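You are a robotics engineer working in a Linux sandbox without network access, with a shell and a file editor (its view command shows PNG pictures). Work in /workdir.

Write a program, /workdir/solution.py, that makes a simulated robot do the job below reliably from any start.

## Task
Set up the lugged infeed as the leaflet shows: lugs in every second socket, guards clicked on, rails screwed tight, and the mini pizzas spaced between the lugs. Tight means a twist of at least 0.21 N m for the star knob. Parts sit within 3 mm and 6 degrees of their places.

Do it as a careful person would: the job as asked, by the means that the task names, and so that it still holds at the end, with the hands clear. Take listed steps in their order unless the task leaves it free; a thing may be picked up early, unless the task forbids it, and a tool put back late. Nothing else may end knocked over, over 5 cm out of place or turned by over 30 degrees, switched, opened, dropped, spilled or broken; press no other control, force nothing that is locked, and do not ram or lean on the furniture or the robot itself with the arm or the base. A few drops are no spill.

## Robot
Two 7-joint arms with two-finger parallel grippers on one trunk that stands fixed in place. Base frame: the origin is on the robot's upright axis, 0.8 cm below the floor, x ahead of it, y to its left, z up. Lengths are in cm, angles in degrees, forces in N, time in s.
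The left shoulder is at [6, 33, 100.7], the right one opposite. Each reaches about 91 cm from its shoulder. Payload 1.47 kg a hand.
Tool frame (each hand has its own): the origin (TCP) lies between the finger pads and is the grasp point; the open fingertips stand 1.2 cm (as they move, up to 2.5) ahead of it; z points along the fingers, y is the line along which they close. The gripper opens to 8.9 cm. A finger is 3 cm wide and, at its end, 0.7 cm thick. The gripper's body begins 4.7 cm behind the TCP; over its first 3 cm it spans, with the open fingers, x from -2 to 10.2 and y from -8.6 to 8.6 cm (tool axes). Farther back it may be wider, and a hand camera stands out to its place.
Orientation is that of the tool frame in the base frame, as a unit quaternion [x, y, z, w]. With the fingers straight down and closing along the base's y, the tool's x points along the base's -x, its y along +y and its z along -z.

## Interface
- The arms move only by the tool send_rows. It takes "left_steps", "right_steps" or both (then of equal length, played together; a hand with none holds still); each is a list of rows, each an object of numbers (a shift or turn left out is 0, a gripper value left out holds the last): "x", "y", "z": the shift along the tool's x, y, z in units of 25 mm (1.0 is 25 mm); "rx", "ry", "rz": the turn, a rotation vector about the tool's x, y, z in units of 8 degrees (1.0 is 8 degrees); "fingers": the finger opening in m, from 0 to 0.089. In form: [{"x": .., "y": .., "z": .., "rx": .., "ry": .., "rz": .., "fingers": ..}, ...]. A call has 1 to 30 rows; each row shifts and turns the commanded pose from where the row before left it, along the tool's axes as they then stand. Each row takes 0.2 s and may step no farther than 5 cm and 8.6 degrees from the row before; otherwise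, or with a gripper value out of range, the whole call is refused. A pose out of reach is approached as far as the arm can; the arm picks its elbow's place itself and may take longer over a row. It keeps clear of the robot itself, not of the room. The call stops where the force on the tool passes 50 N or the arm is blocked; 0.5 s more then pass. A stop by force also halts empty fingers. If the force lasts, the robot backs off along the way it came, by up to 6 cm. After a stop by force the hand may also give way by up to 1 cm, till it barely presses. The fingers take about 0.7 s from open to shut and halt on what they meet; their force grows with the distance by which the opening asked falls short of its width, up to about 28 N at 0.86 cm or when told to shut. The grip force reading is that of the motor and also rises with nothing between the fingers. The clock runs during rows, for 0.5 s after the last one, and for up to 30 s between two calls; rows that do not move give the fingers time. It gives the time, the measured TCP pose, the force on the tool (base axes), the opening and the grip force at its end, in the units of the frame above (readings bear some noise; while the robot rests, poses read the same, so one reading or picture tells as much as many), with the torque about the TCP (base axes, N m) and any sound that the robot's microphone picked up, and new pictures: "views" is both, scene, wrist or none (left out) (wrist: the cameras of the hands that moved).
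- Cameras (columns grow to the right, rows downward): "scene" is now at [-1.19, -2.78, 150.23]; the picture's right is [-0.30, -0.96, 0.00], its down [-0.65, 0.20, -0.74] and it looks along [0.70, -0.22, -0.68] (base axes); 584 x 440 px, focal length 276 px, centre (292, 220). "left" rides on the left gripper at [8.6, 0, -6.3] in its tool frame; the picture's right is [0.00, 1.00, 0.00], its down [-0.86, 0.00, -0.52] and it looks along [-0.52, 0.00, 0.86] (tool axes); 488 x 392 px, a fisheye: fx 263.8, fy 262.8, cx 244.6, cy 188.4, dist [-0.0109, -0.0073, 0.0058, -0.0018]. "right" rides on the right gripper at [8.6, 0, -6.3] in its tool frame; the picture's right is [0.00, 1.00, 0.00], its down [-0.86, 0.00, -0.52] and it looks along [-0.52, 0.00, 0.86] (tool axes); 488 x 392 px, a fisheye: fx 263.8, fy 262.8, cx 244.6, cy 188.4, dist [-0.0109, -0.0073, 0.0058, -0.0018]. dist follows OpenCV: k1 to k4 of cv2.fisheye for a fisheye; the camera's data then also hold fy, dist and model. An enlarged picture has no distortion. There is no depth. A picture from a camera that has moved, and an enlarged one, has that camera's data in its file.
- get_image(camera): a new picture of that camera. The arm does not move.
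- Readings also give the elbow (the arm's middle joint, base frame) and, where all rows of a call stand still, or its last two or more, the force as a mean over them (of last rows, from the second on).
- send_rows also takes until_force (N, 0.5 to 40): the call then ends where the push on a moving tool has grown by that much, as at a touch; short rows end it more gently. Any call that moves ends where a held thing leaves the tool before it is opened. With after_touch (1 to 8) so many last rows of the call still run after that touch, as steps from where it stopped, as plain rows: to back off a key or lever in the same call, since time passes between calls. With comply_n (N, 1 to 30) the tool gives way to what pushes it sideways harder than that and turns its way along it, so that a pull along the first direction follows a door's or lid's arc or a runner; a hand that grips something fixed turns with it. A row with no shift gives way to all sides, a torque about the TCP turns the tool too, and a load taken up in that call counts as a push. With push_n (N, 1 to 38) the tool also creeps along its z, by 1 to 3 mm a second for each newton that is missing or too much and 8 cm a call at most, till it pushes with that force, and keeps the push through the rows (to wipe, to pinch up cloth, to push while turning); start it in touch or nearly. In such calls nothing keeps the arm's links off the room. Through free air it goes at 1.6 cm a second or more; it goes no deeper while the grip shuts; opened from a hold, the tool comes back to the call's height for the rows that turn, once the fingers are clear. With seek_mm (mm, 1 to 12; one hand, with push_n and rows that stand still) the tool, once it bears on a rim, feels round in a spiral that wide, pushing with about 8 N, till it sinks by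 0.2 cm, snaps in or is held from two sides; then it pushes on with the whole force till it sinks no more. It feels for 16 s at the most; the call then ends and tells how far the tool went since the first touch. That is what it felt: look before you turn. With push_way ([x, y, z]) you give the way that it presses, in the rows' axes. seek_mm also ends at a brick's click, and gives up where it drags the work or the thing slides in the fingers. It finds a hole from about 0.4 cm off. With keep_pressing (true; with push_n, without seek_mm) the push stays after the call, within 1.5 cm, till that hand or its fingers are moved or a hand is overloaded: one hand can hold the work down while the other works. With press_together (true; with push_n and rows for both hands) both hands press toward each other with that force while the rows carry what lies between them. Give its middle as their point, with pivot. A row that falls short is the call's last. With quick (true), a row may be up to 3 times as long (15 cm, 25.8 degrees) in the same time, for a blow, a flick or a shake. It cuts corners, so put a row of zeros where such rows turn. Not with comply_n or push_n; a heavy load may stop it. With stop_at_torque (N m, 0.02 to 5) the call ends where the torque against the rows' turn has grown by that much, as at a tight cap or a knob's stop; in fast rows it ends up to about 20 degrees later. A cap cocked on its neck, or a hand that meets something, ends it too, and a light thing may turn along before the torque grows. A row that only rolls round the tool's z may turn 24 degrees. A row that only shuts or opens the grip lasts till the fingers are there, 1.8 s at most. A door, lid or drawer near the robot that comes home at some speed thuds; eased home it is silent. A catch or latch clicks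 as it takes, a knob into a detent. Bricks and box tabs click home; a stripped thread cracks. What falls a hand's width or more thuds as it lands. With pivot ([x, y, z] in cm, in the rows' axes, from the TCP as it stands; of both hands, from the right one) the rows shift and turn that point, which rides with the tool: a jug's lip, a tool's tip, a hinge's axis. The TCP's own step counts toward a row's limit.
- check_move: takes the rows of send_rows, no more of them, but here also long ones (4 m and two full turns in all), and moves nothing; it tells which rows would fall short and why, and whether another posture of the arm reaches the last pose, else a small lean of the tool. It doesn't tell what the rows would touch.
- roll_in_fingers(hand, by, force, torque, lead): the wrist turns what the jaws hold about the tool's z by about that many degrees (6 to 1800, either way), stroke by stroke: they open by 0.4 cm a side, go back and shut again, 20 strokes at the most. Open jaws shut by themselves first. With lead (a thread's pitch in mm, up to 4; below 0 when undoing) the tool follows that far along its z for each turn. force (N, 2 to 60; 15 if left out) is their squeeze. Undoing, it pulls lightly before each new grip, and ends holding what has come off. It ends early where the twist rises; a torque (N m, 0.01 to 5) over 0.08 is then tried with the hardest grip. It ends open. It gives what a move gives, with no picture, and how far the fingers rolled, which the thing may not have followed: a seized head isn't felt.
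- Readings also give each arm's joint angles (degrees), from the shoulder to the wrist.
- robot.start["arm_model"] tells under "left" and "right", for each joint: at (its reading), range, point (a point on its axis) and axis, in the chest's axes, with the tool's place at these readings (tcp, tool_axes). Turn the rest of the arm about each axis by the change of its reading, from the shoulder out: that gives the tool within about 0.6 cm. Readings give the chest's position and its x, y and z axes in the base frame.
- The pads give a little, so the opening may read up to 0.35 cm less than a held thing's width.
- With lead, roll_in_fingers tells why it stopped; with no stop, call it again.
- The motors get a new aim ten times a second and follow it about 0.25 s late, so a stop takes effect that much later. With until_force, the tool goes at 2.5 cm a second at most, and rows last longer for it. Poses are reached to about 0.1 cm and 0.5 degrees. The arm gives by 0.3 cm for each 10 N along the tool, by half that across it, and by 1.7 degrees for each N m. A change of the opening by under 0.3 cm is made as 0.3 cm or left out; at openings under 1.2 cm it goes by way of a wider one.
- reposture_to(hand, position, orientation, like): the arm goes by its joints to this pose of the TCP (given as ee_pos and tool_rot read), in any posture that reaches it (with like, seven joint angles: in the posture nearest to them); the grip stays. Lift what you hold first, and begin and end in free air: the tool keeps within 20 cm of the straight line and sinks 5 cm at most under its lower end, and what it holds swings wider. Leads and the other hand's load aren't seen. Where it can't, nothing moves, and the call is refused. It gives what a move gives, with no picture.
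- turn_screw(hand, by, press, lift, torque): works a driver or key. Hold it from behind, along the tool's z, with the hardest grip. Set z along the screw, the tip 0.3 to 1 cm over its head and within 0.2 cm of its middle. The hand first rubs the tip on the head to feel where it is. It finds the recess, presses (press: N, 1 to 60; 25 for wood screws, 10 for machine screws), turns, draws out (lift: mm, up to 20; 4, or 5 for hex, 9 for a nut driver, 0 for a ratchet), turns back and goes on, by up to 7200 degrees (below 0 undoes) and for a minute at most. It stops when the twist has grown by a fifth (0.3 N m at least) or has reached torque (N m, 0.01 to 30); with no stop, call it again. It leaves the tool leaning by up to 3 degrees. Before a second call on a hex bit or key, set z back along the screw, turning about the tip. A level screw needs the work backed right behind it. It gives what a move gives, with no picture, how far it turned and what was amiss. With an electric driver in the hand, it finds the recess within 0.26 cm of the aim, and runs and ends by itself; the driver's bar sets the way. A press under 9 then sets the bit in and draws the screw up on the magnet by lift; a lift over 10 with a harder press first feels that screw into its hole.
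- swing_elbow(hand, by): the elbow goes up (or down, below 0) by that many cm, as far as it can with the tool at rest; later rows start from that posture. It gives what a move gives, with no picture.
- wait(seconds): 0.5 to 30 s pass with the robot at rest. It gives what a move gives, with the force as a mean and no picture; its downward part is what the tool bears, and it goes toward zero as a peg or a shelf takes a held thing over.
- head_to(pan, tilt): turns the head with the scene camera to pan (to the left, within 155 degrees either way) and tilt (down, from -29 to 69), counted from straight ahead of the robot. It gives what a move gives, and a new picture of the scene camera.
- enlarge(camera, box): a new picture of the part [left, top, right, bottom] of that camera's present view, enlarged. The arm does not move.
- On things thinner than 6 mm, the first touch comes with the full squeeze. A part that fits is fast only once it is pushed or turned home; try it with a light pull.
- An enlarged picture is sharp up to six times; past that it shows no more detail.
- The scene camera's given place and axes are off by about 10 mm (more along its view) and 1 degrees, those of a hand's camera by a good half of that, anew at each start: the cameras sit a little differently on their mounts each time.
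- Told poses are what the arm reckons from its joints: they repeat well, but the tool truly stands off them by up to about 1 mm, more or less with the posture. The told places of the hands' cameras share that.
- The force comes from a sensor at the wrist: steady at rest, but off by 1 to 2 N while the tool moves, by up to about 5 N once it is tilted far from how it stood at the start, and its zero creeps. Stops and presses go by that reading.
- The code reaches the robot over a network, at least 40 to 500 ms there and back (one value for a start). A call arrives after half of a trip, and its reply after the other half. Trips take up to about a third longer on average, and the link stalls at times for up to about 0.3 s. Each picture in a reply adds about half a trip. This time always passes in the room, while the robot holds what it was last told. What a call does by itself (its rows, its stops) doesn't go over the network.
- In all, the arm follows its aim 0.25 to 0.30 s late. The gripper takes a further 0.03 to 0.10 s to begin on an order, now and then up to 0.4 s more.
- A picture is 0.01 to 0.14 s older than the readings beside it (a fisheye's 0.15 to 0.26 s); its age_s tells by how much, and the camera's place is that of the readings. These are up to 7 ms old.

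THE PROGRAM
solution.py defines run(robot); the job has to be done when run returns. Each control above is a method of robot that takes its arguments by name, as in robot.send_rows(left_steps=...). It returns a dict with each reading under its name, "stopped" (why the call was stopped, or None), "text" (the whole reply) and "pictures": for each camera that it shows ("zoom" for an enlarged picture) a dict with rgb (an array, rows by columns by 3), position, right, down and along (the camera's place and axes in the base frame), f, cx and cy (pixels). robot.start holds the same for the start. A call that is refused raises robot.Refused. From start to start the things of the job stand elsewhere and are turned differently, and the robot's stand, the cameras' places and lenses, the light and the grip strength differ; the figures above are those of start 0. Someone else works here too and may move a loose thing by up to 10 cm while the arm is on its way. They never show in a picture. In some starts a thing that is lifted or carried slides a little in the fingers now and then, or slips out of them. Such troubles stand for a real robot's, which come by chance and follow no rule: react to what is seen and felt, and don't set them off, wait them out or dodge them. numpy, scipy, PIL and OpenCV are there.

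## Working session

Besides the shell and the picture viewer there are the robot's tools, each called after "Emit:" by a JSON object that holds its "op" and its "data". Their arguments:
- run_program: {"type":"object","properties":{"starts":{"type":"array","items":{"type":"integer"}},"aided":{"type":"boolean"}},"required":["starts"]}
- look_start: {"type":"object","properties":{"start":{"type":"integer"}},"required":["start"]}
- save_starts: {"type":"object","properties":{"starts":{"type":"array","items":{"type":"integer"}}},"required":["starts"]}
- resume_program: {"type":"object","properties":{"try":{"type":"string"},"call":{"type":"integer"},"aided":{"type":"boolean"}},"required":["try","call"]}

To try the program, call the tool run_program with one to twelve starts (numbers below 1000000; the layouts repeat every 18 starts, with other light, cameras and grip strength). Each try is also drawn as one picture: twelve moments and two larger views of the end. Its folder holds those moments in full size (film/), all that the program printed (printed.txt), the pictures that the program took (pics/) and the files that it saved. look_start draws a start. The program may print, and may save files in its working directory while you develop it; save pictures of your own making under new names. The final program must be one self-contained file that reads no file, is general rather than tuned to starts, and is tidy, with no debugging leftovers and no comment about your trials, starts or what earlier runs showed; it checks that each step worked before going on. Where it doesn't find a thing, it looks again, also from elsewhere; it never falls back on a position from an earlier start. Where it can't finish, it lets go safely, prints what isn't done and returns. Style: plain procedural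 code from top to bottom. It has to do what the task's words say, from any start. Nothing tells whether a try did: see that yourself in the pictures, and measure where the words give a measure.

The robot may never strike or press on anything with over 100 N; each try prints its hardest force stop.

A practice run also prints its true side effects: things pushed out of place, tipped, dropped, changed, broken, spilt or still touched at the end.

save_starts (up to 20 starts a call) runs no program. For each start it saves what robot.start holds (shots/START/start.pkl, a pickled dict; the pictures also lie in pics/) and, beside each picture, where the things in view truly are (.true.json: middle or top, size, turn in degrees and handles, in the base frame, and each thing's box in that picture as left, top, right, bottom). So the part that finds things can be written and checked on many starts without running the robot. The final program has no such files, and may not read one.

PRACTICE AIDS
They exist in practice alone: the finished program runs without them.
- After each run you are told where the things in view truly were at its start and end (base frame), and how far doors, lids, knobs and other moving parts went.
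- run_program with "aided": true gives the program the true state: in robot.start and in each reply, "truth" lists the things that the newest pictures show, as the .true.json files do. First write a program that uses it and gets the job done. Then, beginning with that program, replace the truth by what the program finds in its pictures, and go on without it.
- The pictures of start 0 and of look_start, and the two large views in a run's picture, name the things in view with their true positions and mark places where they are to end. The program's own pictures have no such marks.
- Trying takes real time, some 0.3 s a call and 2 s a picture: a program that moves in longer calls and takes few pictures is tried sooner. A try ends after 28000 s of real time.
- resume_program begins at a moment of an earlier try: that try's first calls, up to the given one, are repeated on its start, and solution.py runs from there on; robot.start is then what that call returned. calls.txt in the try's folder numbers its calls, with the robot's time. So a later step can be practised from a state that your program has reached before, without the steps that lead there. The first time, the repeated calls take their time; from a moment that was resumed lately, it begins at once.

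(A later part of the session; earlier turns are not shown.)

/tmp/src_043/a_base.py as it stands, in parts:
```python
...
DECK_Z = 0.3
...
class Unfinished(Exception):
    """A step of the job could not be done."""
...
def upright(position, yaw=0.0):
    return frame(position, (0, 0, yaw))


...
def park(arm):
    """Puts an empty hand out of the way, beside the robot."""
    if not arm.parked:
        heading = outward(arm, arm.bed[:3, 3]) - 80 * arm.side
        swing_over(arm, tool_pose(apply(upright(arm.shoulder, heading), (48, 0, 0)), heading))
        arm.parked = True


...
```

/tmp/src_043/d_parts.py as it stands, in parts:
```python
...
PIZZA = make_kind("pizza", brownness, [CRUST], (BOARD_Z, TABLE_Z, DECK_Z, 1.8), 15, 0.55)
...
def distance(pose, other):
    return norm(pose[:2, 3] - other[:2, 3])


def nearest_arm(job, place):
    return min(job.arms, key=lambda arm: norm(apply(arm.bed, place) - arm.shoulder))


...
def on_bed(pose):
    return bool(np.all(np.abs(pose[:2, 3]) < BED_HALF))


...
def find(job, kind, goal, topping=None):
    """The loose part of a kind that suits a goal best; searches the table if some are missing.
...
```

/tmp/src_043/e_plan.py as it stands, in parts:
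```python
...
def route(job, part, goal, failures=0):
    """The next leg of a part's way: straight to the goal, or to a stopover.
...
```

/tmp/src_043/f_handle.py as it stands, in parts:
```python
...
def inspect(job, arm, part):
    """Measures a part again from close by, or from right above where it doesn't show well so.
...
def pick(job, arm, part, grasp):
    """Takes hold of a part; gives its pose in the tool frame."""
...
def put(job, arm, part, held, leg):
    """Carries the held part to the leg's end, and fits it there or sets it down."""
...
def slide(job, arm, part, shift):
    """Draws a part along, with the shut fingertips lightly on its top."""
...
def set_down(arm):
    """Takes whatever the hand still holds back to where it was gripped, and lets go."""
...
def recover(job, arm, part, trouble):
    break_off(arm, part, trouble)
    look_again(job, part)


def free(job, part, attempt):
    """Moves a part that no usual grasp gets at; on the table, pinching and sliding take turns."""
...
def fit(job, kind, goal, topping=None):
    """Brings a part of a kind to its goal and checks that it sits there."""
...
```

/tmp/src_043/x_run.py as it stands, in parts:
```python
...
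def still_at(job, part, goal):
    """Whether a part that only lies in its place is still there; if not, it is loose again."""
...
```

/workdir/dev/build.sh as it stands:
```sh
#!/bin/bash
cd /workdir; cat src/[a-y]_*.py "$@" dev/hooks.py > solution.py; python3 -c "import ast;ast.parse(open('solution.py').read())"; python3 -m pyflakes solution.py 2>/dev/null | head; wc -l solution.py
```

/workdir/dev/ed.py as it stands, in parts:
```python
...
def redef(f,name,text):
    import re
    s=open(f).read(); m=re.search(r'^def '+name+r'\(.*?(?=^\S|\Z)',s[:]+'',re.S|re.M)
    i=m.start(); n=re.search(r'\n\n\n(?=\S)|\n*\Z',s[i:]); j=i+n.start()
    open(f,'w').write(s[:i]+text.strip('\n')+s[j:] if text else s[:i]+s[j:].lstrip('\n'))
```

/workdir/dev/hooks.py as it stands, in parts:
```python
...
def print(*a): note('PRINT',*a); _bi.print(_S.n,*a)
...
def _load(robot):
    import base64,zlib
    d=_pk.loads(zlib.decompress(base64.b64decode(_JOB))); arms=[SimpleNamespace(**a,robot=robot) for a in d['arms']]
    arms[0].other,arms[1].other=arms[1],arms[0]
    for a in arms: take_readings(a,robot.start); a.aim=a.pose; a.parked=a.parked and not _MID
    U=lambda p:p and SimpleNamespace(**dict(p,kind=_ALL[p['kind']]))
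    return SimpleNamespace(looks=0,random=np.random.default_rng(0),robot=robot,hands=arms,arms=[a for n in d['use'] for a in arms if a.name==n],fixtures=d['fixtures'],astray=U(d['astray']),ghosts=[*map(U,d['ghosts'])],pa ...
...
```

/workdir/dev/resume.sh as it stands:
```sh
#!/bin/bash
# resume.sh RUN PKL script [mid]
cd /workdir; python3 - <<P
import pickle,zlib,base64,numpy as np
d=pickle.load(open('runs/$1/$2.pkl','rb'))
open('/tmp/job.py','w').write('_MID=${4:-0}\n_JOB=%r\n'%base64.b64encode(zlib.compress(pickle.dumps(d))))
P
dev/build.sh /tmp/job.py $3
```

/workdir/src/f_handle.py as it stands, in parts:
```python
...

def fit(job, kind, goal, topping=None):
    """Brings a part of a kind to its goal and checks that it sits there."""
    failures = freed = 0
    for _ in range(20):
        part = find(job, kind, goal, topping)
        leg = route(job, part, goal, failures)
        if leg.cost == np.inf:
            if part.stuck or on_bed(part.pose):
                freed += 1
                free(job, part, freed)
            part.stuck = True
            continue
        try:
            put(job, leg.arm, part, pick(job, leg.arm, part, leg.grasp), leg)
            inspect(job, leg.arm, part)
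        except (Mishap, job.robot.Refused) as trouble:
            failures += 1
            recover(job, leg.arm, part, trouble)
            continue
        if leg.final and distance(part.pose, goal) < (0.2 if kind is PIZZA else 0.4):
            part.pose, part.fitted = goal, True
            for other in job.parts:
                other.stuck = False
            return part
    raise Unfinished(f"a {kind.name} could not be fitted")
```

```bash
cd /workdir && cat > /tmp/e.py <<'E'
exec(open('/workdir/dev/ed.py').read())
redef(F,'fit','''def fit(job, kind, goal, topping=None):
    """Brings a part of a kind to its goal and checks that it sits there.

    A pizza that is nearly there, but too close to a lug for the fingers, is slid the rest.
    """
    failures = freed = 0
    for _ in range(20):
        part = find(job, kind, goal, topping)
        leg = route(job, part, goal, failures)
        if leg.cost == np.inf and not (kind is PIZZA and distance(part.pose, goal) < 0.45):
            if part.stuck or on_bed(part.pose):
                freed += 1
                free(job, part, freed)
            part.stuck = True
            continue
        arm = leg.arm if leg.cost < np.inf else nearest_arm(job, goal[:3, 3])
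        try:
            if leg.cost < np.inf:
                put(job, arm, part, pick(job, arm, part, leg.grasp), leg)
            else:
                slide(job, arm, part, (goal - part.pose)[:3, 3])
            inspect(job, arm, part)
        except (Mishap, job.robot.Refused) as trouble:
            failures += 1
            recover(job, arm, part, trouble)
            continue
        if leg.final and distance(part.pose, goal) < (0.2 if kind is PIZZA else 0.4):
            part.pose, part.fitted = goal, True
            for other in job.parts:
                other.stuck = False
            return part
    raise Unfinished(f"a {kind.name} could not be fitted")
''')
E
python3 /tmp/e.py; awk 'length>100' src/*.py; dev/L 043_start219 1295 1305 170; ls runs/043_start219/*.pkl | tr '\n' ' ' | sed 's/runs.043_start219.//g'; ls dev /tmp/*.py | tr '\n' ' '; sed -n '1,/def viewpoint/p' src/c_bed.py
```

```text
1299 2078 camera_error . . (67.08,-12.04,78.67 y-96.4 t0.0) (20.00,0.00,0.30 y29.8 t0.0) -> [-0.08 0.04 0. ] 
1299 2078 inspect . right pizza(20.00,0.00,0.30 y29.8 t0.0) -> None 
1299 2078 q 1.0
1299 2078 now pizza(19.90,0.20,0.30 y29.8 t0.0)
1299 2078 route . pizza(19.90,0.20,0.30 y29.8 t0.0) (20.00,0.00,0.30 y0.0 t0.0) 0 -> leg[right cinf grasp(0.00,0.00,2.50 y0.0 t180.0) end(20.00,0.00,0.30 y0.0 t0.0) True 
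1299 2078 > free . pizza(19.90,0.20,0.30 y29.8 t0.0) 1 
1299 2078 > slide . right pizza(19.90,0.20,0.30 y29.8 t0.0) (0.10,-0.20,0) 
job1064.pkl job116.pkl job1189.pkl job1215.pkl job1236.pkl job1257.pkl job1278.pkl job1299.pkl job1310.pkl job132.pkl job1332.pkl job1361.pkl job165.pkl job186.pkl job208.pkl job227.pkl job247.pkl job262.pkl job271.pkl job288.pkl job311.pkl job336.pkl job356.pkl job388.pkl job417.pkl job443.pkl job472.pkl job504.pkl job523.pkl job527.pkl job548.pkl job568.pkl job588.pkl job592.pkl job595.pkl job734.pkl job871.pkl views.pkl /tmp/d2.py /tmp/e.py /tmp/job.py /tmp/r.py /tmp/r1.py /tmp/t.py /tmp/t1.py /tmp/t2.py /tmp/x.py  dev: L RL S ba0.npy ba0.py ba1.npy ba1.py build.sh cal.pkl dr.py drops.py drops_r.py e1.py e10.py e2.py e3.py e4.py e5.py e6.py e7.py e8.py e9.py ed.py env.py hooks.py k_set.py knobs.pkl layouts.py lib0.py meas.py mont.py o.png o1.png o2.png r_near.py r_rails.py resume.sh show.py summ.py surveys.txt t_any.py t_cal.py t_holes.py t_hover.py t_insp.py t_k.py t_k2.py t_k3.py t_k4.py t_k5.py t_kn.py t_parts.py t_pb.py t_pb2.py t_plan.py t_post.py t_prof.py t_pz.py t_r2.py t_rail.py t_rl.py t_s.py t_scene.py t_scene2.py t_shape.py t_sock.py t_sock2.py t_sock3.py t_tq.py t_v.py t_vv.py util.py 

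# ---------------------------------------------------------------- measuring the bed

def bed_patterns():
    """How bright the bed and how brown its chain look from above, at two pixels a cm."""
    x, y = np.abs(np.meshgrid(np.arange(-66, 67) / 2, np.arange(-22, 23) / 2))
    brown = 1.0 * ((np.abs(wrap(x, 5)) < 1.55) & (x < 27) & (y < 1.45))
    bright = 1.0 * ((x < BED_HALF[0]) & (y < BED_HALF[1])) - brown
    bright[(np.abs(x - BLOCK_X) < 1.65) & (y < 2.15)] = -1.5
    return [cv2.GaussianBlur(pattern.astype(np.float32), (0, 0), 0.7)
            for pattern in (bright, brown[20:-20, 12:-12])]


def match_bed(view, guess, leeway, yaws, heights):
    """The score and the pose at which the bed's patterns suit a view best."""
    bright, brown = bed_patterns()
    results = []
    for yaw, height in product(yaws, heights):
        plane = guess @ upright((0, 0, height), yaw)
        plan = plan_view(view, plane, (33 + leeway, 11 + leeway), 2)
        plan.rgb[plan.hidden] = view.rgb[::8, ::8].mean((0, 1))
        grain = np.indices(plan.hidden.shape, np.float32).sum(0) % 2
        warmth = (plan.rgb[..., 0] - plan.rgb[..., 2]) / (plan.rgb.sum(2) + 30) + 0.02 * grain
        scores = (cv2.matchTemplate(plan.rgb.mean(2) + 20 * grain, bright, cv2.TM_CCOEFF_NORMED)
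                  + cv2.matchTemplate(warmth[20:-20, 12:-12], brown, cv2.TM_CCOEFF_NORMED))
        _, score, _, (column, row) = cv2.minMaxLoc(scores / 2)
        middle = point_at(plan, column + 66, row + 22)
        across = bearing(middle) - 90
        results.append((score, upright(middle, across + wrap(yaw_of(plane) - across, 180))))
    return max(results, key=lambda result: result[0])


def bed_in_scene(view):
    """The score and the rough pose of the bed in the scene camera's view."""
    ahead = apply(upright((0, 0, WORK_HEIGHT), bearing(view.pose[:3, 2])), (65, 0, 0))
    _, bed = match_bed(view, upright(ahead), 40, np.arange(0, 180, 2.5), (-6, -3, 0, 3))
    return match_bed(view, bed, 6, np.arange(-2, 2.1, 0.5), range(-4, 5))


def socket_middle(view, guess):
    """The middle of the empty socket's brown top near a pose, or None."""
    plan = plan_view(view, guess, (3.8, 3.8), 30)
    red, _, blue = cv2.split(cv2.GaussianBlur(plan.rgb, (0, 0), 1.2) + 5)
    brown = (red > 1.1 * blue) & (red < 1.9 * blue) & ~plan.hidden
    if brown.mean() < 0.06:
        return None
    brown &= np.abs(np.log(red / np.percentile(red[brown], 60))) < 0.16
    x, y = np.abs(np.meshgrid(*[np.arange(-55, 56) / 30] * 2))
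    ring = (x < 1.55) & (y < 1.45) & ((x > 0.67) | (y > 0.88))
    scores = cv2.matchTemplate(np.float32(brown), np.float32(1.5 * ring - 0.5), cv2.TM_CCORR)
    scores = cv2.GaussianBlur(scores, (0, 0), 2) / ring.sum()
    _, score, _, (column, row) = cv2.minMaxLoc(scores)
    if score < 0.62 or plan.hidden[row:row + 111, column:column + 111].any():
        return None
    row, column = ndimage.center_of_mass(np.maximum(scores - 0.95 * score, 0))
    return point_at(plan, column + 55, row + 55)


def socket_marks(view, bed):
    """The empty sockets in a view: their places in the bed frame, and where they seem to be."""
    marks = [((x, 0, 0), socket_middle(view, bed @ frame((x, 0, 0)))) for x in SOCKET_XS]
    marks = [mark for mark in marks if mark[1] is not None]
    return np.reshape(marks, (-1, 2, 3)).transpose(1, 0, 2)


def adjust(arm, sightings, height_spread=20):
    """Solves for the camera's mount and the bed's pose; gives the usual misfit in cm."""
    def unpack(values):
        return frame(values[:3], values[3:6]), arm.bed @ upright(values[6:9], values[9])

    def misses(values):
        mount, bed = unpack(values)
        found = []
        for (view, places, marks), sag in zip(sightings, values[10:].reshape(-1, 3)):
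            rays = apply(inv(view.pose), marks)
            expected = apply(inv(view.told @ mount), apply(bed, places) + sag)
            found.append(np.cross(expected, rays / norm(rays, axis=1, keepdims=True)))
        return np.concatenate(found)

    spreads = np.r_[[0.6] * 6, 20, 20, height_spread, 20, [0.035] * 3 * len(sightings)]
    values = least_squares(lambda v: np.r_[misses(v).ravel() / 0.025, v / spreads],
                           np.zeros(len(spreads)), loss="soft_l1", f_scale=2, x_scale=0.1).x
    misfit = np.median(norm(misses(values), axis=1))
    arm.mount, arm.bed = unpack(values)
    return misfit


def viewpoint(arm, place, height, turn=0, tilt=20, back=0):
```

```bash
cd /workdir && cat /tmp/r.py | head -30; cat > /tmp/r2.py <<'E'
def run(robot):
    job=_load(robot)
    p=fit(job,PIZZA,upright((20,0,DECK_Z)),'pepperoni')
    print(still_at(job,p,upright((20,0,DECK_Z))))
    for arm in job.hands:
        if not arm.parked: set_down(arm); park(arm)
E
dev/resume.sh 043_start219 job1299 /tmp/r2.py
```

```text
def run(robot):
    job=_load(robot)
    _wrap('move',state=True)
    part=[p for p in job.parts if p.kind.righted][0]
    arm=nearest_arm(job,part.pose[:3,3])
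    slide(job,arm,part,way_out(job,part)); note(arm.stopped)
    inspect(job,arm,part)
2211 solution.py
```

Emit:
{"op": "resume_program", "data": {"try": "043_start219", "call": 1299}}

```text
start 219: the program ran to its end; ended at 2122 s after 14 calls; force stops 0; side effects: none; picture: runs/044_start219/film.png
truly, at the start (base frame, cm): pusher lug middle [63.4, 30.7, 76.8], turned -96.0 degrees; pusher lug middle [62.8, 25.7, 76.8], turned -96.0 degrees; pusher lug middle [67.9, 30.2, 76.8], turned -96.0 degrees; pusher lug middle [67.3, 25.2, 76.8], turned -96.0 degrees; pusher lug middle [72.3, 29.7, 76.8], turned -96.0 degrees; pusher lug middle [71.8, 24.7, 76.8], turned -96.0 degrees; guide rail middle [86.8, 9.8, 74.7], turned -91.0 degrees; guide rail middle [79.7, -41.2, 74.7], turned -103.0 degrees; pepperoni mini pizza middle [50.5, -50.2, 75.6], turned -35.0 degrees; spinach mini pizza middle [66.4, -61.6, 75.6], turned -46.0 degrees; pepperoni mini pizza middle [50.5, -60.0, 75.6], turned 4.0 degrees; spinach mini pizza middle [59.2, -52.8, 75.6], turned 54.0 degrees; pepperoni mini pizza middle [67.2, -53.6, 75.6], turned 104.0 degrees; sprocket guard middle [54.3, 8.6, 74.9], turned -117.0 degrees; sprocket guard middle [52.1, -23.0, 74.9], turned -16.0 degrees; star knob middle [56.9, 20.2, 75.3], turned 141.0 degrees
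truly, at the end (base frame, cm): pusher lug middle [68.8, 2.9, 79.5], turned -97.0 degrees; pusher lug middle [66.5, -17.0, 79.5], turned -96.0 degrees; pusher lug middle [69.9, 12.8, 79.5], turned -97.0 degrees; pusher lug middle [65.4, -26.9, 79.5], turned -97.0 degrees; pusher lug middle [67.6, -7.0, 79.5], turned -97.0 degrees; pusher lug middle [64.2, -36.8, 79.5], turned -96.0 degrees; guide rail middle [61.4, -11.5, 79.7], turned -96.0 degrees; guide rail middle [72.7, -12.5, 79.7], turned 84.0 degrees; pepperoni mini pizza middle [69.5, 7.9, 79.8], turned -19.0 degrees; spinach mini pizza middle [66.0, -21.9, 79.8], turned -31.0 degrees; pepperoni mini pizza middle [64.9, -31.9, 79.8], turned 34.0 degrees; spinach mini pizza middle [68.3, -2.0, 79.8], turned 70.0 degrees; pepperoni mini pizza middle [67.2, -12.0, 79.8], turned 119.0 degrees; sprocket guard middle [70.3, 16.7, 79.9], turned -96.0 degrees; sprocket guard middle [63.8, -40.7, 79.9], turned -96.0 degrees; star knob middle [62.3, 3.6, 80.8], turned 178.0 degrees
10 True
```

```bash
cd /workdir && dev/L 044_start219 0 20 150 | grep -E "slide|now|route"; cat src/[a-y]_*.py > solution.py; wc -l solution.py; python3 -m pyflakes solution.py 2>&1 | head; python3 - <<'E'
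import ast,re
s=open('/workdir/solution.py').read(); t=ast.parse(s)
names=[n.name for n in t.body if isinstance(n,(ast.FunctionDef,ast.ClassDef))]
for n in t.body:
    if isinstance(n,ast.Assign):
        names+=[x.id for tg in n.targets for x in ast.walk(tg) if isinstance(x,ast.Name)]
    if isinstance(n,(ast.Import,ast.ImportFrom)): names+=[a.asname or a.name for a in n.names]
used=[x.id for x in ast.walk(t) if isinstance(x,ast.Name) and isinstance(x.ctx,ast.Load)]
print('unused',[n for n in names if n not in used]); print('dups',[n for n in set(names) if names.count(n)>1])
st={x.attr for x in ast.walk(t) if isinstance(x,ast.Attribute) and isinstance(x.ctx,ast.Store)}; ld={x.attr for x in ast.walk(t) if isinstance(x,ast.Attribute) and isinstance(x.ctx,ast.Load)}
print('attr never read',st-ld)
for f in ast.walk(t):
    if isinstance(f,ast.FunctionDef):
        u={x.id for x in ast.walk(f) if isinstance(x,ast.Name) and isinstance(x.ctx,ast.Load)}
        b=[a.arg for a in f.args.args if a.arg not in u]+[x.id for x in ast.walk(f) if isinstance(x,ast.Name) and isinstance(x.ctx,ast.Store) and x.id not in u and x.id!='_']
        if b: print(f.name,b)
print([l for l in s.splitlines() if re.search(r'truth|open\(|pickle|note\(|debug|start \d',l)])
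E
```

```text
 0 0 route . pizza(19.90,0.20,0.30 y29.8 t0.0) (20.00,0.00,0.30 y0.0 t0.0) 0 -> leg[right cinf grasp(0.00,0.00,2.50 y0.0 t180.0) end(20.00,0.00,0.30 y
 0 0 > slide . right pizza(19.90,0.20,0.30 y29.8 t0.0) [ 0.1 -0.2 0. ] 
 9 2115 now pizza(20.02,0.07,0.30 y29.8 t0.0)
 10 2115 now pizza(20.01,0.07,0.30 y-0.0 t0.0)
2080 solution.py
python3.13: No module named pyflakes
unused []
dups []
attr never read {'force'}
[]
```

```bash
cd /workdir && sed -i '/^    arm.force = np.array/d' src/a_base.py && python3 - <<'E'
s=open('/workdir/dev/hooks.py').read()
s+='''
_take=take_readings
def take_readings(arm,reply): _take(arm,reply); arm.force=np.array(reply[arm.name+'_wrist_force'])
'''
open('/workdir/dev/hooks.py','w').write(s)
E
cat src/[a-y]_*.py > solution.py; grep -n "\.force" solution.py; python3 -c "import solution" && rm -rf __pycache__; cp solution.py /tmp/solution_final1.py
```

```text
(no output)
```

Emit:
{"op": "run_program", "data": {"starts": [300,301,302,303,304,305,306,307,308,309,310,311]}}

```text
start 300: the program ran to its end; ended at 2175 s after 1271 calls; force stops 0; side effects: none; picture: runs/045_start300/film.png
truly, at the start (base frame, cm): pusher lug middle [57.1, 30.2, 77.6], turned -89.0 degrees; pusher lug middle [57.1, 25.2, 77.6], turned -89.0 degrees; pusher lug middle [61.6, 30.3, 77.6], turned -89.0 degrees; pusher lug middle [61.6, 25.3, 77.6], turned -89.0 degrees; pusher lug middle [66.1, 30.4, 77.6], turned -89.0 degrees; pusher lug middle [66.1, 25.4, 77.6], turned -89.0 degrees; guide rail middle [82.1, 10.4, 75.5], turned -97.0 degrees; guide rail middle [82.2, -37.3, 75.5], turned -80.0 degrees; pepperoni mini pizza middle [53.4, -49.6, 76.4], turned -91.0 degrees; spinach mini pizza middle [69.2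, -58.0, 76.4], turned -41.0 degrees; pepperoni mini pizza middle [53.2, -57.6, 76.4], turned 9.0 degrees; spinach mini pizza middle [61.4, -49.8, 76.4], turned 59.0 degrees; pepperoni mini pizza middle [69.4, -50.0, 76.4], turned 109.0 degrees; sprocket guard middle [53.8, 4.6, 75.7], turned -68.0 degrees; sprocket guard middle [54.3, -27.9, 75.7], turned -88.0 degrees; star knob middle [50.8, 24.9, 76.1], turned 6.0 degrees
truly, at the end (base frame, cm): pusher lug middle [65.8, 13.4, 80.3], turned -89.0 degrees; pusher lug middle [66.3, -16.6, 80.3], turned -89.0 degrees; pusher lug middle [66.0, 3.4, 80.3], turned -89.0 degrees; pusher lug middle [66.4, -26.6, 80.3], turned -89.0 degrees; pusher lug middle [66.1, -6.6, 80.3], turned -89.0 degrees; pusher lug middle [66.5, -36.6, 80.3], turned -89.0 degrees; guide rail middle [60.5, -11.7, 80.5], turned -89.0 degrees; guide rail middle [71.8, -11.5, 80.5], turned 91.0 degrees; pepperoni mini pizza middle [66.2, -11.6, 80.6], turned -77.0 degrees; spinach mini pizza middle [66.2, -21.5, 80.6], turned -27.0 degrees; pepperoni mini pizza middle [66.4, -31.6, 80.6], turned 38.0 degrees; spinach mini pizza middle [66.1, -1.7, 80.6], turned 74.0 degrees; pepperoni mini pizza middle [66.1, 8.4, 80.6], turned 139.0 degrees; sprocket guard middle [65.8, 17.3, 80.7], turned -89.0 degrees; sprocket guard middle [66.6, -40.5, 80.7], turned -89.0 degrees; star knob middle [59.5, 3.3, 81.6], turned 59.0 degrees
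The infeed is set up.

start 301: the program ran to its end; ended at 2963 s after 1811 calls; force stops 0; side effects: none; picture: runs/045_start301/film.png
truly, at the start (base frame, cm): pusher lug middle [66.1, 36.9, 77.6], turned -95.0 degrees; pusher lug middle [65.7, 31.9, 77.6], turned -95.0 degrees; pusher lug middle [70.6, 36.5, 77.6], turned -95.0 degrees; pusher lug middle [70.2, 31.6, 77.6], turned -95.0 degrees; pusher lug middle [75.1, 36.2, 77.6], turned -95.0 degrees; pusher lug middle [74.7, 31.2, 77.6], turned -95.0 degrees; guide rail middle [89.1, 19.7, 75.4], turned 89.0 degrees; guide rail middle [85.8, -34.7, 75.4], turned -91.0 degrees; pepperoni mini pizza middle [55.5, -49.1, 76.3], turned -84.0 degrees; spinach mini pizza middle [72.3, -55.3, 76.3], turned -34.0 degrees; pepperoni mini pizza middle [56.4, -57.0, 76.3], turned 16.0 degrees; spinach mini pizza middle [63.5, -48.2, 76.3], turned 66.0 degrees; pepperoni mini pizza middle [71.4, -47.3, 76.3], turned 116.0 degrees; sprocket guard middle [61.1, 9.1, 75.7], turned -100.0 degrees; sprocket guard middle [56.2, -19.1, 75.7], turned 86.0 degrees; star knob middle [58.8, 24.7, 76.0], turned -161.0 degrees
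truly, at the end (base frame, cm): pusher lug middle [73.3, 19.3, 80.3], turned -94.0 degrees; pusher lug middle [70.9, -10.6, 80.3], turned -95.0 degrees; pusher lug middle [72.4, 9.3, 80.3], turned -94.0 degrees; pusher lug middle [70.1, -20.6, 80.3], turned -95.0 degrees; pusher lug middle [71.7, -0.7, 80.3], turned -95.0 degrees; pusher lug middle [69.2, -30.6, 80.3], turned -94.0 degrees; guide rail middle [65.7, -5.3, 80.4], turned -95.0 degrees; guide rail middle [76.8, -6.1, 80.4], turned 85.0 degrees; pepperoni mini pizza middle [71.3, -5.6, 80.5], turned -69.0 degrees; spinach mini pizza middle [70.4, -15.6, 80.5], turned -18.0 degrees; pepperoni mini pizza middle [69.6, -25.6, 80.5], turned 30.0 degrees; spinach mini pizza middle [72.1, 4.3, 80.5], turned 81.0 degrees; pepperoni mini pizza middle [73.0, 14.3, 80.5], turned -170.0 degrees; sprocket guard middle [73.6, 23.2, 80.7], turned 85.0 degrees; sprocket guard middle [68.9, -34.5, 80.7], turned 85.0 degrees; star knob middle [78.9, 8.8, 81.5], turned 179.0 degrees
Trying again, since the arm did not get there.
Trying again, since the arm did not get there.
Trying again, since the arm did not get there.
Trying again, since the arm did not get there.
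Trying again, since the arm did not get there.
Trying again, since the arm did not get there.
Trying again, since the arm did not get there.
Trying again, since the arm did not get there.
Trying again, since the arm did not get there.
Trying again, since the arm did not get there.
Trying again, since the arm did not get there.
Trying again, since the arm did not get there.
Trying again, since the arm did not get there.
Trying again, since the arm did not get there.
Trying again, since the arm did not get there.
The infeed is set up.

start 302: the program ran to its end; ended at 1932 s after 1174 calls; force stops 0; side effects: none; picture: runs/045_start302/film.png
truly, at the start (base frame, cm): pusher lug middle [55.4, 27.0, 76.7], turned -87.0 degrees; pusher lug middle [55.7, 22.0, 76.7], turned -87.0 degrees; pusher lug middle [59.9, 27.2, 76.7], turned -87.0 degrees; pusher lug middle [60.2, 22.2, 76.7], turned -87.0 degrees; pusher lug middle [64.4, 27.5, 76.7], turned -87.0 degrees; pusher lug middle [64.7, 22.5, 76.7], turned -87.0 degrees; guide rail middle [79.2, 9.1, 74.6], turned -96.0 degrees; guide rail middle [84.3, -41.9, 74.6], turned -86.0 degrees; pepperoni mini pizza middle [58.4, -51.1, 75.5], turned -81.0 degrees; spinach mini pizza middle [75.5, -56.4, 75.5], turned -31.0 degrees; pepperoni mini pizza middle [59.7, -59.0, 75.5], turned 19.0 degrees; spinach mini pizza middle [66.3, -49.8, 75.5], turned 69.0 degrees; pepperoni mini pizza middle [74.2, -48.5, 75.5], turned 119.0 degrees; sprocket guard middle [50.6, 2.2, 74.8], turned -78.0 degrees; sprocket guard middle [53.7, -33.4, 74.8], turned -82.0 degrees; star knob middle [47.5, 16.2, 75.2], turned -161.0 degrees
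truly, at the end (base frame, cm): pusher lug middle [64.9, 10.5, 79.4], turned -87.0 degrees; pusher lug middle [66.6, -19.4, 79.4], turned -87.0 degrees; pusher lug middle [65.5, 0.5, 79.4], turned -87.0 degrees; pusher lug middle [67.2, -29.4, 79.4], turned -86.0 degrees; pusher lug middle [66.0, -9.5, 79.4], turned -87.0 degrees; pusher lug middle [67.8, -39.4, 79.4], turned -87.0 degrees; guide rail middle [60.7, -14.7, 79.6], turned -87.0 degrees; guide rail middle [72.0, -14.1, 79.6], turned 93.0 degrees; pepperoni mini pizza middle [66.3, -14.4, 79.7], turned -66.0 degrees; spinach mini pizza middle [67.0, -24.4, 79.7], turned -16.0 degrees; pepperoni mini pizza middle [67.4, -34.4, 79.7], turned 49.0 degrees; spinach mini pizza middle [65.8, -4.3, 79.7], turned 144.0 degrees; pepperoni mini pizza middle [65.2, 5.5, 79.7], turned -165.0 degrees; sprocket guard middle [64.7, 14.4, 79.8], turned -87.0 degrees; sprocket guard middle [68.0, -43.3, 79.8], turned -87.0 degrees; star knob middle [59.0, 0.1, 80.7], turned -128.0 degrees
The infeed is set up.

start 303: the program ran to its end; ended at 2220 s after 1270 calls; force stops 0; side effects: none; picture: runs/045_start303/film.png
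truly, at the start (base frame, cm): pusher lug middle [59.6, 28.8, 77.0], turned -94.0 degrees; pusher lug middle [59.3, 23.8, 77.0], turned -94.0 degrees; pusher lug middle [64.1, 28.4, 77.0], turned -94.0 degrees; pusher lug middle [63.8, 23.4, 77.0], turned -94.0 degrees; pusher lug middle [68.6, 28.1, 77.0], turned -94.0 degrees; pusher lug middle [68.2, 23.1, 77.0], turned -94.0 degrees; guide rail middle [82.6, 10.8, 74.9], turned -86.0 degrees; guide rail middle [82.5, -38.1, 74.9], turned -94.0 degrees; pepperoni mini pizza middle [49.3, -54.8, 75.8], turned -95.0 degrees; spinach mini pizza middle [64.6, -64.1, 75.8], turned -45.0 degrees; pepperoni mini pizza middle [48.6, -62.7, 75.8], turned 5.0 degrees; spinach mini pizza middle [57.3, -55.4, 75.8], turned 55.0 degrees; pepperoni mini pizza middle [65.2, -56.1, 75.8], turned 105.0 degrees; sprocket guard middle [51.7, 3.0, 75.1], turned -65.0 degrees; sprocket guard middle [49.9, -31.1, 75.1], turned -100.0 degrees; star knob middle [49.2, -3.6, 75.5], turned -76.0 degrees
truly, at the end (base frame, cm): pusher lug middle [66.9, 11.1, 79.7], turned -94.0 degrees; pusher lug middle [64.7, -18.8, 79.7], turned -94.0 degrees; pusher lug middle [66.2, 1.2, 79.7], turned -94.0 degrees; pusher lug middle [63.9, -28.7, 79.7], turned -94.0 degrees; pusher lug middle [65.4, -8.7, 79.7], turned -94.0 degrees; pusher lug middle [63.2, -38.7, 79.7], turned -94.0 degrees; guide rail middle [59.5, -13.3, 79.9], turned -94.0 degrees; guide rail middle [70.6, -14.3, 79.9], turned 86.0 degrees; pepperoni mini pizza middle [65.0, -13.7, 80.0], turned -55.0 degrees; spinach mini pizza middle [64.3, -23.7, 80.0], turned -15.0 degrees; pepperoni mini pizza middle [63.7, -33.7, 80.0], turned 35.0 degrees; spinach mini pizza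 middle [65.9, -3.8, 80.0], turned 74.0 degrees; pepperoni mini pizza middle [66.5, 6.3, 80.0], turned 120.0 degrees; sprocket guard middle [67.2, 15.1, 80.1], turned -94.0 degrees; sprocket guard middle [62.9, -42.6, 80.1], turned 86.0 degrees; star knob middle [59.7, 1.7, 81.0], turned -18.0 degrees
Trying again, since the part is not in the fingers.
Trying again, since the part is not in the fingers.
The infeed is set up.

start 304: the program ran to its end; ended at 1827 s after 1187 calls; force stops 0; side effects: none; picture: runs/045_start304/film.png
truly, at the start (base frame, cm): pusher lug middle [58.0, 42.3, 77.7], turned -89.0 degrees; pusher lug middle [58.1, 37.3, 77.7], turned -89.0 degrees; pusher lug middle [62.5, 42.4, 77.7], turned -89.0 degrees; pusher lug middle [62.6, 37.4, 77.7], turned -89.0 degrees; pusher lug middle [67.0, 42.5, 77.7], turned -89.0 degrees; pusher lug middle [67.1, 37.5, 77.7], turned -89.0 degrees; guide rail middle [82.4, 27.9, 75.5], turned -94.0 degrees; guide rail middle [83.6, -22.4, 75.5], turned -91.0 degrees; pepperoni mini pizza middle [57.9, -38.0, 76.4], turned -99.0 degrees; spinach mini pizza middle [72.6, -48.3, 76.4], turned -49.0 degrees; pepperoni mini pizza middle [56.7, -45.9, 76.4], turned 1.0 degrees; spinach mini pizza middle [65.8, -39.2, 76.4], turned 51.0 degrees; pepperoni mini pizza middle [73.7, -40.4, 76.4], turned 101.0 degrees; sprocket guard middle [54.4, 21.5, 75.8], turned -109.0 degrees; sprocket guard middle [54.4, -17.3, 75.8], turned 92.0 degrees; star knob middle [51.1, 42.2, 76.1], turned 78.0 degrees
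truly, at the end (base frame, cm): pusher lug middle [66.9, 25.5, 80.4], turned -89.0 degrees; pusher lug middle [67.5, -4.5, 80.4], turned -89.0 degrees; pusher lug middle [67.1, 15.5, 80.4], turned -89.0 degrees; pusher lug middle [67.7, -14.5, 80.4], turned -89.0 degrees; pusher lug middle [67.3, 5.5, 80.4], turned -88.0 degrees; pusher lug middle [67.9, -24.5, 80.4], turned -89.0 degrees; guide rail middle [72.9, 0.6, 80.5], turned 91.0 degrees; guide rail middle [61.7, 0.5, 80.5], turned -89.0 degrees; pepperoni mini pizza middle [67.0, 20.5, 80.6], turned -39.0 degrees; spinach mini pizza middle [67.6, -9.5, 80.6], turned -33.0 degrees; pepperoni mini pizza middle [67.7, -19.5, 80.6], turned 16.0 degrees; spinach mini pizza middle [67.2, 10.5, 80.6], turned 52.0 degrees; pepperoni mini pizza middle [67.4, 0.6, 80.6], turned 101.0 degrees; sprocket guard middle [66.7, 29.4, 80.8], turned 91.0 degrees; sprocket guard middle [68.0, -28.4, 80.8], turned 91.0 degrees; star knob middle [60.5, 15.4, 81.6], turned 122.0 degrees
The infeed is set up.

start 305: the program ran to its end; ended at 1511 s after 999 calls; force stops 0; side effects: none; picture: runs/045_start305/film.png
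truly, at the start (base frame, cm): pusher lug middle [72.7, -4.7, 76.4], turned -132.0 degrees; pusher lug middle [69.3, -8.4, 76.4], turned -132.0 degrees; pusher lug middle [76.0, -7.7, 76.4], turned -132.0 degrees; pusher lug middle [72.6, -11.4, 76.4], turned -132.0 degrees; pusher lug middle [79.3, -10.7, 76.4], turned -132.0 degrees; pusher lug middle [76.0, -14.4, 76.4], turned -132.0 degrees; guide rail middle [78.4, -32.7, 74.3], turned -128.0 degrees; guide rail middle [50.8, -69.8, 74.3], turned -130.0 degrees; pepperoni mini pizza middle [13.6, -63.6, 75.2], turned -169.0 degrees; spinach mini pizza middle [21.2, -82.6, 75.2], turned -85.0 degrees; pepperoni mini pizza middle [9.8, -71.4, 75.2], turned -35.0 degrees; spinach mini pizza middle [21.1, -71.3, 75.2], turned 15.0 degrees; pepperoni mini pizza middle [26.8, -76.9, 75.2], turned 65.0 degrees; sprocket guard middle [48.3, -23.1, 74.5], turned -167.0 degrees; sprocket guard middle [24.2, -47.2, 74.5], turned -132.0 degrees; star knob middle [32.7, -43.7, 74.9], turned -134.0 degrees
truly, at the end (base frame, cm): pusher lug middle [67.5, -23.0, 79.1], turned -132.0 degrees; pusher lug middle [47.4, -45.2, 79.1], turned -132.0 degrees; pusher lug middle [60.8, -30.4, 79.1], turned -132.0 degrees; pusher lug middle [40.7, -52.6, 79.1], turned -132.0 degrees; pusher lug middle [54.1, -37.8, 79.1], turned -132.0 degrees; pusher lug middle [34.0, -60.0, 79.1], turned -132.0 degrees; guide rail middle [46.6, -37.7, 79.3], turned -132.0 degrees; guide rail middle [55.0, -45.2, 79.3], turned 48.0 degrees; pepperoni mini pizza middle [50.8, -41.4, 79.4], turned -140.0 degrees; spinach mini pizza middle [44.0, -48.9, 79.4], turned -54.0 degrees; pepperoni mini pizza middle [37.3, -56.4, 79.4], turned 11.0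 degrees; spinach mini pizza middle [57.5, -34.0, 79.4], turned 45.0 degrees; pepperoni mini pizza middle [64.2, -26.7, 79.4], turned 81.0 degrees; sprocket guard middle [70.2, -20.1, 79.6], turned -132.0 degrees; sprocket guard middle [31.3, -62.9, 79.6], turned 48.0 degrees; star knob middle [45.5, -57.0, 80.4], turned -61.0 degrees
The infeed is set up.

start 306: the program ran to its end; ended at 2034 s after 1184 calls; force stops 0; side effects: none; picture: runs/045_start306/film.png
truly, at the start (base frame, cm): pusher lug middle [61.8, 25.0, 77.1], turned -96.0 degrees; pusher lug middle [61.2, 20.0, 77.1], turned -96.0 degrees; pusher lug middle [66.2, 24.5, 77.1], turned -96.0 degrees; pusher lug middle [65.7, 19.5, 77.1], turned -96.0 degrees; pusher lug middle [70.7, 24.0, 77.1], turned -96.0 degrees; pusher lug middle [70.2, 19.0, 77.1], turned -96.0 degrees; guide rail middle [84.9, 6.4, 74.9], turned -88.0 degrees; guide rail middle [80.2, -40.2, 74.9], turned -96.0 degrees; pepperoni mini pizza middle [52.5, -55.2, 75.8], turned -105.0 degrees; spinach mini pizza middle [65.8, -67.2, 75.8], turned -55.0 degrees; pepperoni mini pizza middle [50.3, -62.9, 75.8], turned -5.0 degrees; spinach mini pizza middle [60.2, -57.3, 75.8], turned 45.0 degrees; pepperoni mini pizza middle [67.9, -59.4, 75.8], turned 95.0 degrees; sprocket guard middle [53.6, 5.3, 75.2], turned -97.0 degrees; sprocket guard middle [50.5, -31.0, 75.2], turned -33.0 degrees; star knob middle [54.0, -18.4, 75.5], turned -90.0 degrees
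truly, at the end (base frame, cm): pusher lug middle [68.4, 7.2, 79.8], turned -96.0 degrees; pusher lug middle [65.1, -22.6, 79.8], turned -96.0 degrees; pusher lug middle [67.3, -2.7, 79.8], turned -96.0 degrees; pusher lug middle [64.0, -32.6, 79.8], turned -96.0 degrees; pusher lug middle [66.2, -12.7, 79.8], turned -96.0 degrees; pusher lug middle [63.0, -42.5, 79.8], turned -96.0 degrees; guide rail middle [60.1, -17.1, 79.9], turned -96.0 degrees; guide rail middle [71.3, -18.2, 79.9], turned 84.0 degrees; pepperoni mini pizza middle [67.8, 2.2, 80.0], turned -90.0 degrees; spinach mini pizza middle [64.5, -27.6, 80.0], turned -26.0 degrees; pepperoni mini pizza middle [63.5, -37.5, 80.0], turned 22.0 degrees; spinach mini pizza middle [66.9, -7.8, 80.0], turned 59.0 degrees; pepperoni mini pizza middle [65.6, -17.6, 80.0], turned 110.0 degrees; sprocket guard middle [68.8, 11.0, 80.2], turned -96.0 degrees; sprocket guard middle [62.6, -46.4, 80.2], turned -96.0 degrees; star knob middle [70.5, -33.3, 81.0], turned -27.0 degrees
Trying again, since the part is not in the fingers.
The infeed is set up.

start 307: the program ran to its end; ended at 2068 s after 1193 calls; force stops 0; side effects: none; picture: runs/045_start307/film.png
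truly, at the start (base frame, cm): pusher lug middle [58.9, 36.3, 76.5], turned -91.0 degrees; pusher lug middle [58.8, 31.3, 76.5], turned -91.0 degrees; pusher lug middle [63.4, 36.3, 76.5], turned -91.0 degrees; pusher lug middle [63.3, 31.3, 76.5], turned -91.0 degrees; pusher lug middle [67.9, 36.2, 76.5], turned -91.0 degrees; pusher lug middle [67.8, 31.2, 76.5], turned -91.0 degrees; guide rail middle [82.2, 22.4, 74.4], turned -99.0 degrees; guide rail middle [83.6, -33.1, 74.4], turned -89.0 degrees; pepperoni mini pizza middle [57.1, -46.5, 75.3], turned -90.0 degrees; spinach mini pizza middle [73.1, -54.6, 75.3], turned -40.0 degrees; pepperoni mini pizza middle [57.1, -54.5, 75.3], turned 10.0 degrees; spinach mini pizza middle [65.1, -46.6, 75.3], turned 60.0 degrees; pepperoni mini pizza middle [73.1, -46.6, 75.3], turned 110.0 degrees; sprocket guard middle [54.8, 14.0, 74.6], turned -85.0 degrees; sprocket guard middle [51.8, -26.8, 74.6], turned -88.0 degrees; star knob middle [55.3, 24.2, 75.0], turned 88.0 degrees
truly, at the end (base frame, cm): pusher lug middle [67.2, 19.2, 79.2], turned -91.0 degrees; pusher lug middle [66.9, -10.8, 79.2], turned -90.0 degrees; pusher lug middle [67.1, 9.2, 79.2], turned -91.0 degrees; pusher lug middle [66.8, -20.8, 79.2], turned -91.0 degrees; pusher lug middle [67.0, -0.8, 79.2], turned -91.0 degrees; pusher lug middle [66.7, -30.8, 79.2], turned -90.0 degrees; guide rail middle [61.4, -5.8, 79.4], turned -91.0 degrees; guide rail middle [72.5, -5.8, 79.4], turned 90.0 degrees; pepperoni mini pizza middle [67.0, -5.7, 79.5], turned -76.0 degrees; spinach mini pizza middle [66.9, -15.7, 79.5], turned -25.0 degrees; pepperoni mini pizza middle [66.7, -25.7, 79.5], turned 25.0 degrees; spinach mini pizza middle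 [67.0, 4.2, 79.5], turned 76.0 degrees; pepperoni mini pizza middle [67.2, 14.2, 79.5], turned -173.0 degrees; sprocket guard middle [67.3, 23.1, 79.6], turned 89.0 degrees; sprocket guard middle [66.7, -34.7, 79.6], turned 89.0 degrees; star knob middle [60.6, 9.3, 80.5], turned 121.0 degrees
The infeed is set up.

start 308: the program ran to its end; ended at 1928 s after 1243 calls; force stops 0; side effects: none; picture: runs/045_start308/film.png
truly, at the start (base frame, cm): pusher lug middle [57.7, 41.1, 77.0], turned -87.0 degrees; pusher lug middle [58.0, 36.1, 77.0], turned -87.0 degrees; pusher lug middle [62.2, 41.3, 77.0], turned -87.0 degrees; pusher lug middle [62.5, 36.3, 77.0], turned -87.0 degrees; pusher lug middle [66.7, 41.6, 77.0], turned -87.0 degrees; pusher lug middle [67.0, 36.6, 77.0], turned -87.0 degrees; guide rail middle [81.5, 28.3, 74.8], turned -78.0 degrees; guide rail middle [88.1, -20.6, 74.8], turned -88.0 degrees; pepperoni mini pizza middle [61.6, -42.8, 75.7], turned -90.0 degrees; spinach mini pizza middle [77.6, -50.8, 75.7], turned -40.0 degrees; pepperoni mini pizza middle [61.6, -50.8, 75.7], turned 10.0 degrees; spinach mini pizza middle [69.6, -42.8, 75.7], turned 60.0 degrees; pepperoni mini pizza middle [77.6, -42.8, 75.7], turned 110.0 degrees; sprocket guard middle [55.0, 17.1, 75.1], turned -70.0 degrees; sprocket guard middle [57.5, -15.2, 75.1], turned -84.0 degrees; star knob middle [51.7, 26.8, 75.4], turned -160.0 degrees
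truly, at the end (base frame, cm): pusher lug middle [67.2, 24.6, 79.7], turned -87.0 degrees; pusher lug middle [68.8, -5.4, 79.7], turned -87.0 degrees; pusher lug middle [67.7, 14.6, 79.7], turned -87.0 degrees; pusher lug middle [69.3, -15.4, 79.7], turned -87.0 degrees; pusher lug middle [68.3, 4.6, 79.7], turned -87.0 degrees; pusher lug middle [69.9, -25.3, 79.7], turned -87.0 degrees; guide rail middle [62.9, -0.8, 79.8], turned -87.0 degrees; guide rail middle [74.2, 0.0, 79.8], turned 93.0 degrees; pepperoni mini pizza middle [67.5, 19.6, 79.9], turned -16.0 degrees; spinach mini pizza middle [69.2, -10.4, 79.9], turned -26.0 degrees; pepperoni mini pizza middle [69.6, -20.4, 79.9], turned 25.0 degrees; spinach mini pizza middle [68.1, 9.6, 79.9], turned 75.0 degrees; pepperoni mini pizza middle [68.6, -0.4, 79.9], turned 126.0 degrees; sprocket guard middle [67.0, 28.5, 80.1], turned -87.0 degrees; sprocket guard middle [70.1, -29.3, 80.1], turned 93.0 degrees; star knob middle [74.2, 14.9, 80.9], turned -123.0 degrees
The infeed is set up.

start 309: the program ran to its end; ended at 3044 s after 2373 calls; force stops 0; side effects: none; picture: runs/045_start309/film.png
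truly, at the start (base frame, cm): pusher lug middle [63.4, 30.7, 77.3], turned -96.0 degrees; pusher lug middle [62.8, 25.7, 77.3], turned -96.0 degrees; pusher lug middle [67.9, 30.2, 77.3], turned -96.0 degrees; pusher lug middle [67.3, 25.2, 77.3], turned -96.0 degrees; pusher lug middle [72.3, 29.7, 77.3], turned -96.0 degrees; pusher lug middle [71.8, 24.7, 77.3], turned -96.0 degrees; guide rail middle [86.8, 9.8, 75.1], turned -91.0 degrees; guide rail middle [79.7, -41.2, 75.1], turned -103.0 degrees; pepperoni mini pizza middle [50.5, -50.2, 76.0], turned -35.0 degrees; spinach mini pizza middle [66.4, -61.6, 76.0], turned -46.0 degrees; pepperoni mini pizza middle [50.5, -60.0, 76.0], turned 4.0 degrees; spinach mini pizza middle [59.2, -52.8, 76.0], turned 54.0 degrees; pepperoni mini pizza middle [67.2, -53.6, 76.0], turned 104.0 degrees; sprocket guard middle [54.3, 8.6, 75.4], turned -117.0 degrees; sprocket guard middle [52.1, -23.0, 75.4], turned -16.0 degrees; star knob middle [56.9, 20.2, 75.7], turned 141.0 degrees
truly, at the end (base frame, cm): pusher lug middle [69.9, 12.8, 80.0], turned -96.0 degrees; pusher lug middle [66.5, -17.0, 80.0], turned -96.0 degrees; pusher lug middle [68.7, 2.9, 80.0], turned -96.0 degrees; pusher lug middle [65.4, -26.9, 80.0], turned -96.0 degrees; pusher lug middle [67.6, -7.1, 80.0], turned -96.0 degrees; pusher lug middle [64.3, -36.8, 80.0], turned -96.0 degrees; guide rail middle [61.5, -11.4, 80.1], turned -96.0 degrees; guide rail middle [72.7, -12.7, 80.1], turned 84.0 degrees; pepperoni mini pizza middle [69.2, 7.9, 80.2], turned -19.0 degrees; spinach mini pizza middle [66.0, -21.8, 80.2], turned -31.0 degrees; pepperoni mini pizza middle [64.9, -31.9, 80.2], turned 34.0 degrees; spinach mini pizza middle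 [68.2, -2.0, 80.2], turned 70.0 degrees; pepperoni mini pizza middle [67.2, -12.0, 80.2], turned 119.0 degrees; sprocket guard middle [70.3, 16.7, 80.4], turned -96.0 degrees; sprocket guard middle [63.8, -40.7, 80.4], turned -96.0 degrees; star knob middle [62.3, 3.6, 81.2], turned 175.0 degrees
The infeed is set up.

start 310: the program ran to its end; ended at 2114 s after 1370 calls; force stops 0; side effects: none; picture: runs/045_start310/film.png
truly, at the start (base frame, cm): pusher lug middle [59.4, 37.9, 77.4], turned -90.0 degrees; pusher lug middle [59.4, 32.9, 77.4], turned -90.0 degrees; pusher lug middle [63.9, 37.9, 77.4], turned -90.0 degrees; pusher lug middle [63.9, 32.9, 77.4], turned -90.0 degrees; pusher lug middle [68.4, 37.9, 77.4], turned -90.0 degrees; pusher lug middle [68.4, 32.9, 77.4], turned -90.0 degrees; guide rail middle [87.4, 21.5, 75.3], turned -90.0 degrees; guide rail middle [85.6, -30.0, 75.3], turned -86.0 degrees; pepperoni mini pizza middle [54.4, -39.5, 76.2], turned 128.0 degrees; spinach mini pizza middle [70.6, -52.2, 76.2], turned -53.0 degrees; pepperoni mini pizza middle [55.0, -48.6, 76.2], turned -3.0 degrees; spinach mini pizza middle [63.3, -42.1, 76.2], turned 173.0 degrees; pepperoni mini pizza middle [72.4, -44.4, 76.2], turned 97.0 degrees; sprocket guard middle [55.3, 13.5, 75.5], turned -76.0 degrees; sprocket guard middle [52.4, -26.0, 75.5], turned -98.0 degrees; star knob middle [53.7, 6.7, 75.9], turned 35.0 degrees
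truly, at the end (base frame, cm): pusher lug middle [67.9, 20.9, 80.1], turned -90.0 degrees; pusher lug middle [67.9, -9.1, 80.1], turned -90.0 degrees; pusher lug middle [67.9, 10.9, 80.1], turned -90.0 degrees; pusher lug middle [67.9, -19.1, 80.1], turned -90.0 degrees; pusher lug middle [67.9, 0.9, 80.1], turned -90.0 degrees; pusher lug middle [67.9, -29.1, 80.1], turned -90.0 degrees; guide rail middle [62.2, -4.2, 80.3], turned -90.0 degrees; guide rail middle [73.4, -4.0, 80.3], turned 90.0 degrees; pepperoni mini pizza middle [67.9, 15.8, 80.4], turned -156.0 degrees; spinach mini pizza middle [67.8, -14.2, 80.4], turned -37.0 degrees; pepperoni mini pizza middle [67.8, -24.1, 80.4], turned 11.0 degrees; spinach mini pizza middle [68.0, 6.0, 80.4], turned -172.0 degrees; pepperoni mini pizza middle [67.8, -4.1, 80.4], turned 112.0 degrees; sprocket guard middle [67.9, 24.8, 80.5], turned -90.0 degrees; sprocket guard middle [67.9, -33.0, 80.5], turned -90.0 degrees; star knob middle [74.4, 10.9, 81.4], turned 107.0 degrees
The infeed is set up.

start 311: the program ran to its end; ended at 2333 s after 1276 calls; force stops 0; side effects: none; picture: runs/045_start311/film.png
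truly, at the start (base frame, cm): pusher lug middle [56.7, 48.0, 77.6], turned -88.0 degrees; pusher lug middle [56.9, 43.0, 77.6], turned -88.0 degrees; pusher lug middle [61.2, 48.2, 77.6], turned -88.0 degrees; pusher lug middle [61.4, 43.2, 77.6], turned -88.0 degrees; pusher lug middle [65.7, 48.3, 77.6], turned -88.0 degrees; pusher lug middle [65.9, 43.3, 77.6], turned -88.0 degrees; guide rail middle [80.8, 32.9, 75.5], turned -81.0 degrees; guide rail middle [82.1, -19.4, 75.5], turned -88.0 degrees; pepperoni mini pizza middle [56.8, -33.4, 76.4], turned -102.0 degrees; spinach mini pizza middle [70.8, -44.4, 76.4], turned -52.0 degrees; pepperoni mini pizza middle [55.2, -41.2, 76.4], turned -2.0 degrees; spinach mini pizza middle [64.6, -35.0, 76.4], turned 48.0 degrees; pepperoni mini pizza middle [72.5, -36.6, 76.4], turned 98.0 degrees; sprocket guard middle [52.1, 21.5, 75.7], turned -59.0 degrees; sprocket guard middle [52.7, -11.3, 75.7], turned -45.0 degrees; star knob middle [55.0, 2.3, 76.1], turned -67.0 degrees
truly, at the end (base frame, cm): pusher lug middle [65.7, 31.3, 80.3], turned -88.0 degrees; pusher lug middle [66.7, 1.3, 80.3], turned -88.0 degrees; pusher lug middle [66.1, 21.3, 80.3], turned -88.0 degrees; pusher lug middle [67.0, -8.7, 80.3], turned -88.0 degrees; pusher lug middle [66.4, 11.3, 80.3], turned -88.0 degrees; pusher lug middle [67.3, -18.6, 80.3], turned -88.0 degrees; guide rail middle [72.1, 6.5, 80.5], turned 92.0 degrees; guide rail middle [61.0, 6.1, 80.5], turned -88.0 degrees; pepperoni mini pizza middle [66.0, 26.3, 80.6], turned -26.0 degrees; spinach mini pizza middle [67.0, -3.6, 80.6], turned -32.0 degrees; pepperoni mini pizza middle [67.2, -13.6, 80.6], turned 13.0 degrees; spinach mini pizza middle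 [66.3, 16.4, 80.6], turned 124.0 degrees; pepperoni mini pizza middle [66.7, 6.4, 80.6], turned 99.0 degrees; sprocket guard middle [65.6, 35.2, 80.7], turned 92.0 degrees; sprocket guard middle [67.4, -22.6, 80.7], turned 92.0 degrees; star knob middle [73.5, -8.5, 81.6], turned -28.0 degrees
The infeed is set up.
```

```bash
cd /workdir && dev/build.sh
```

```text
2205 solution.py
```

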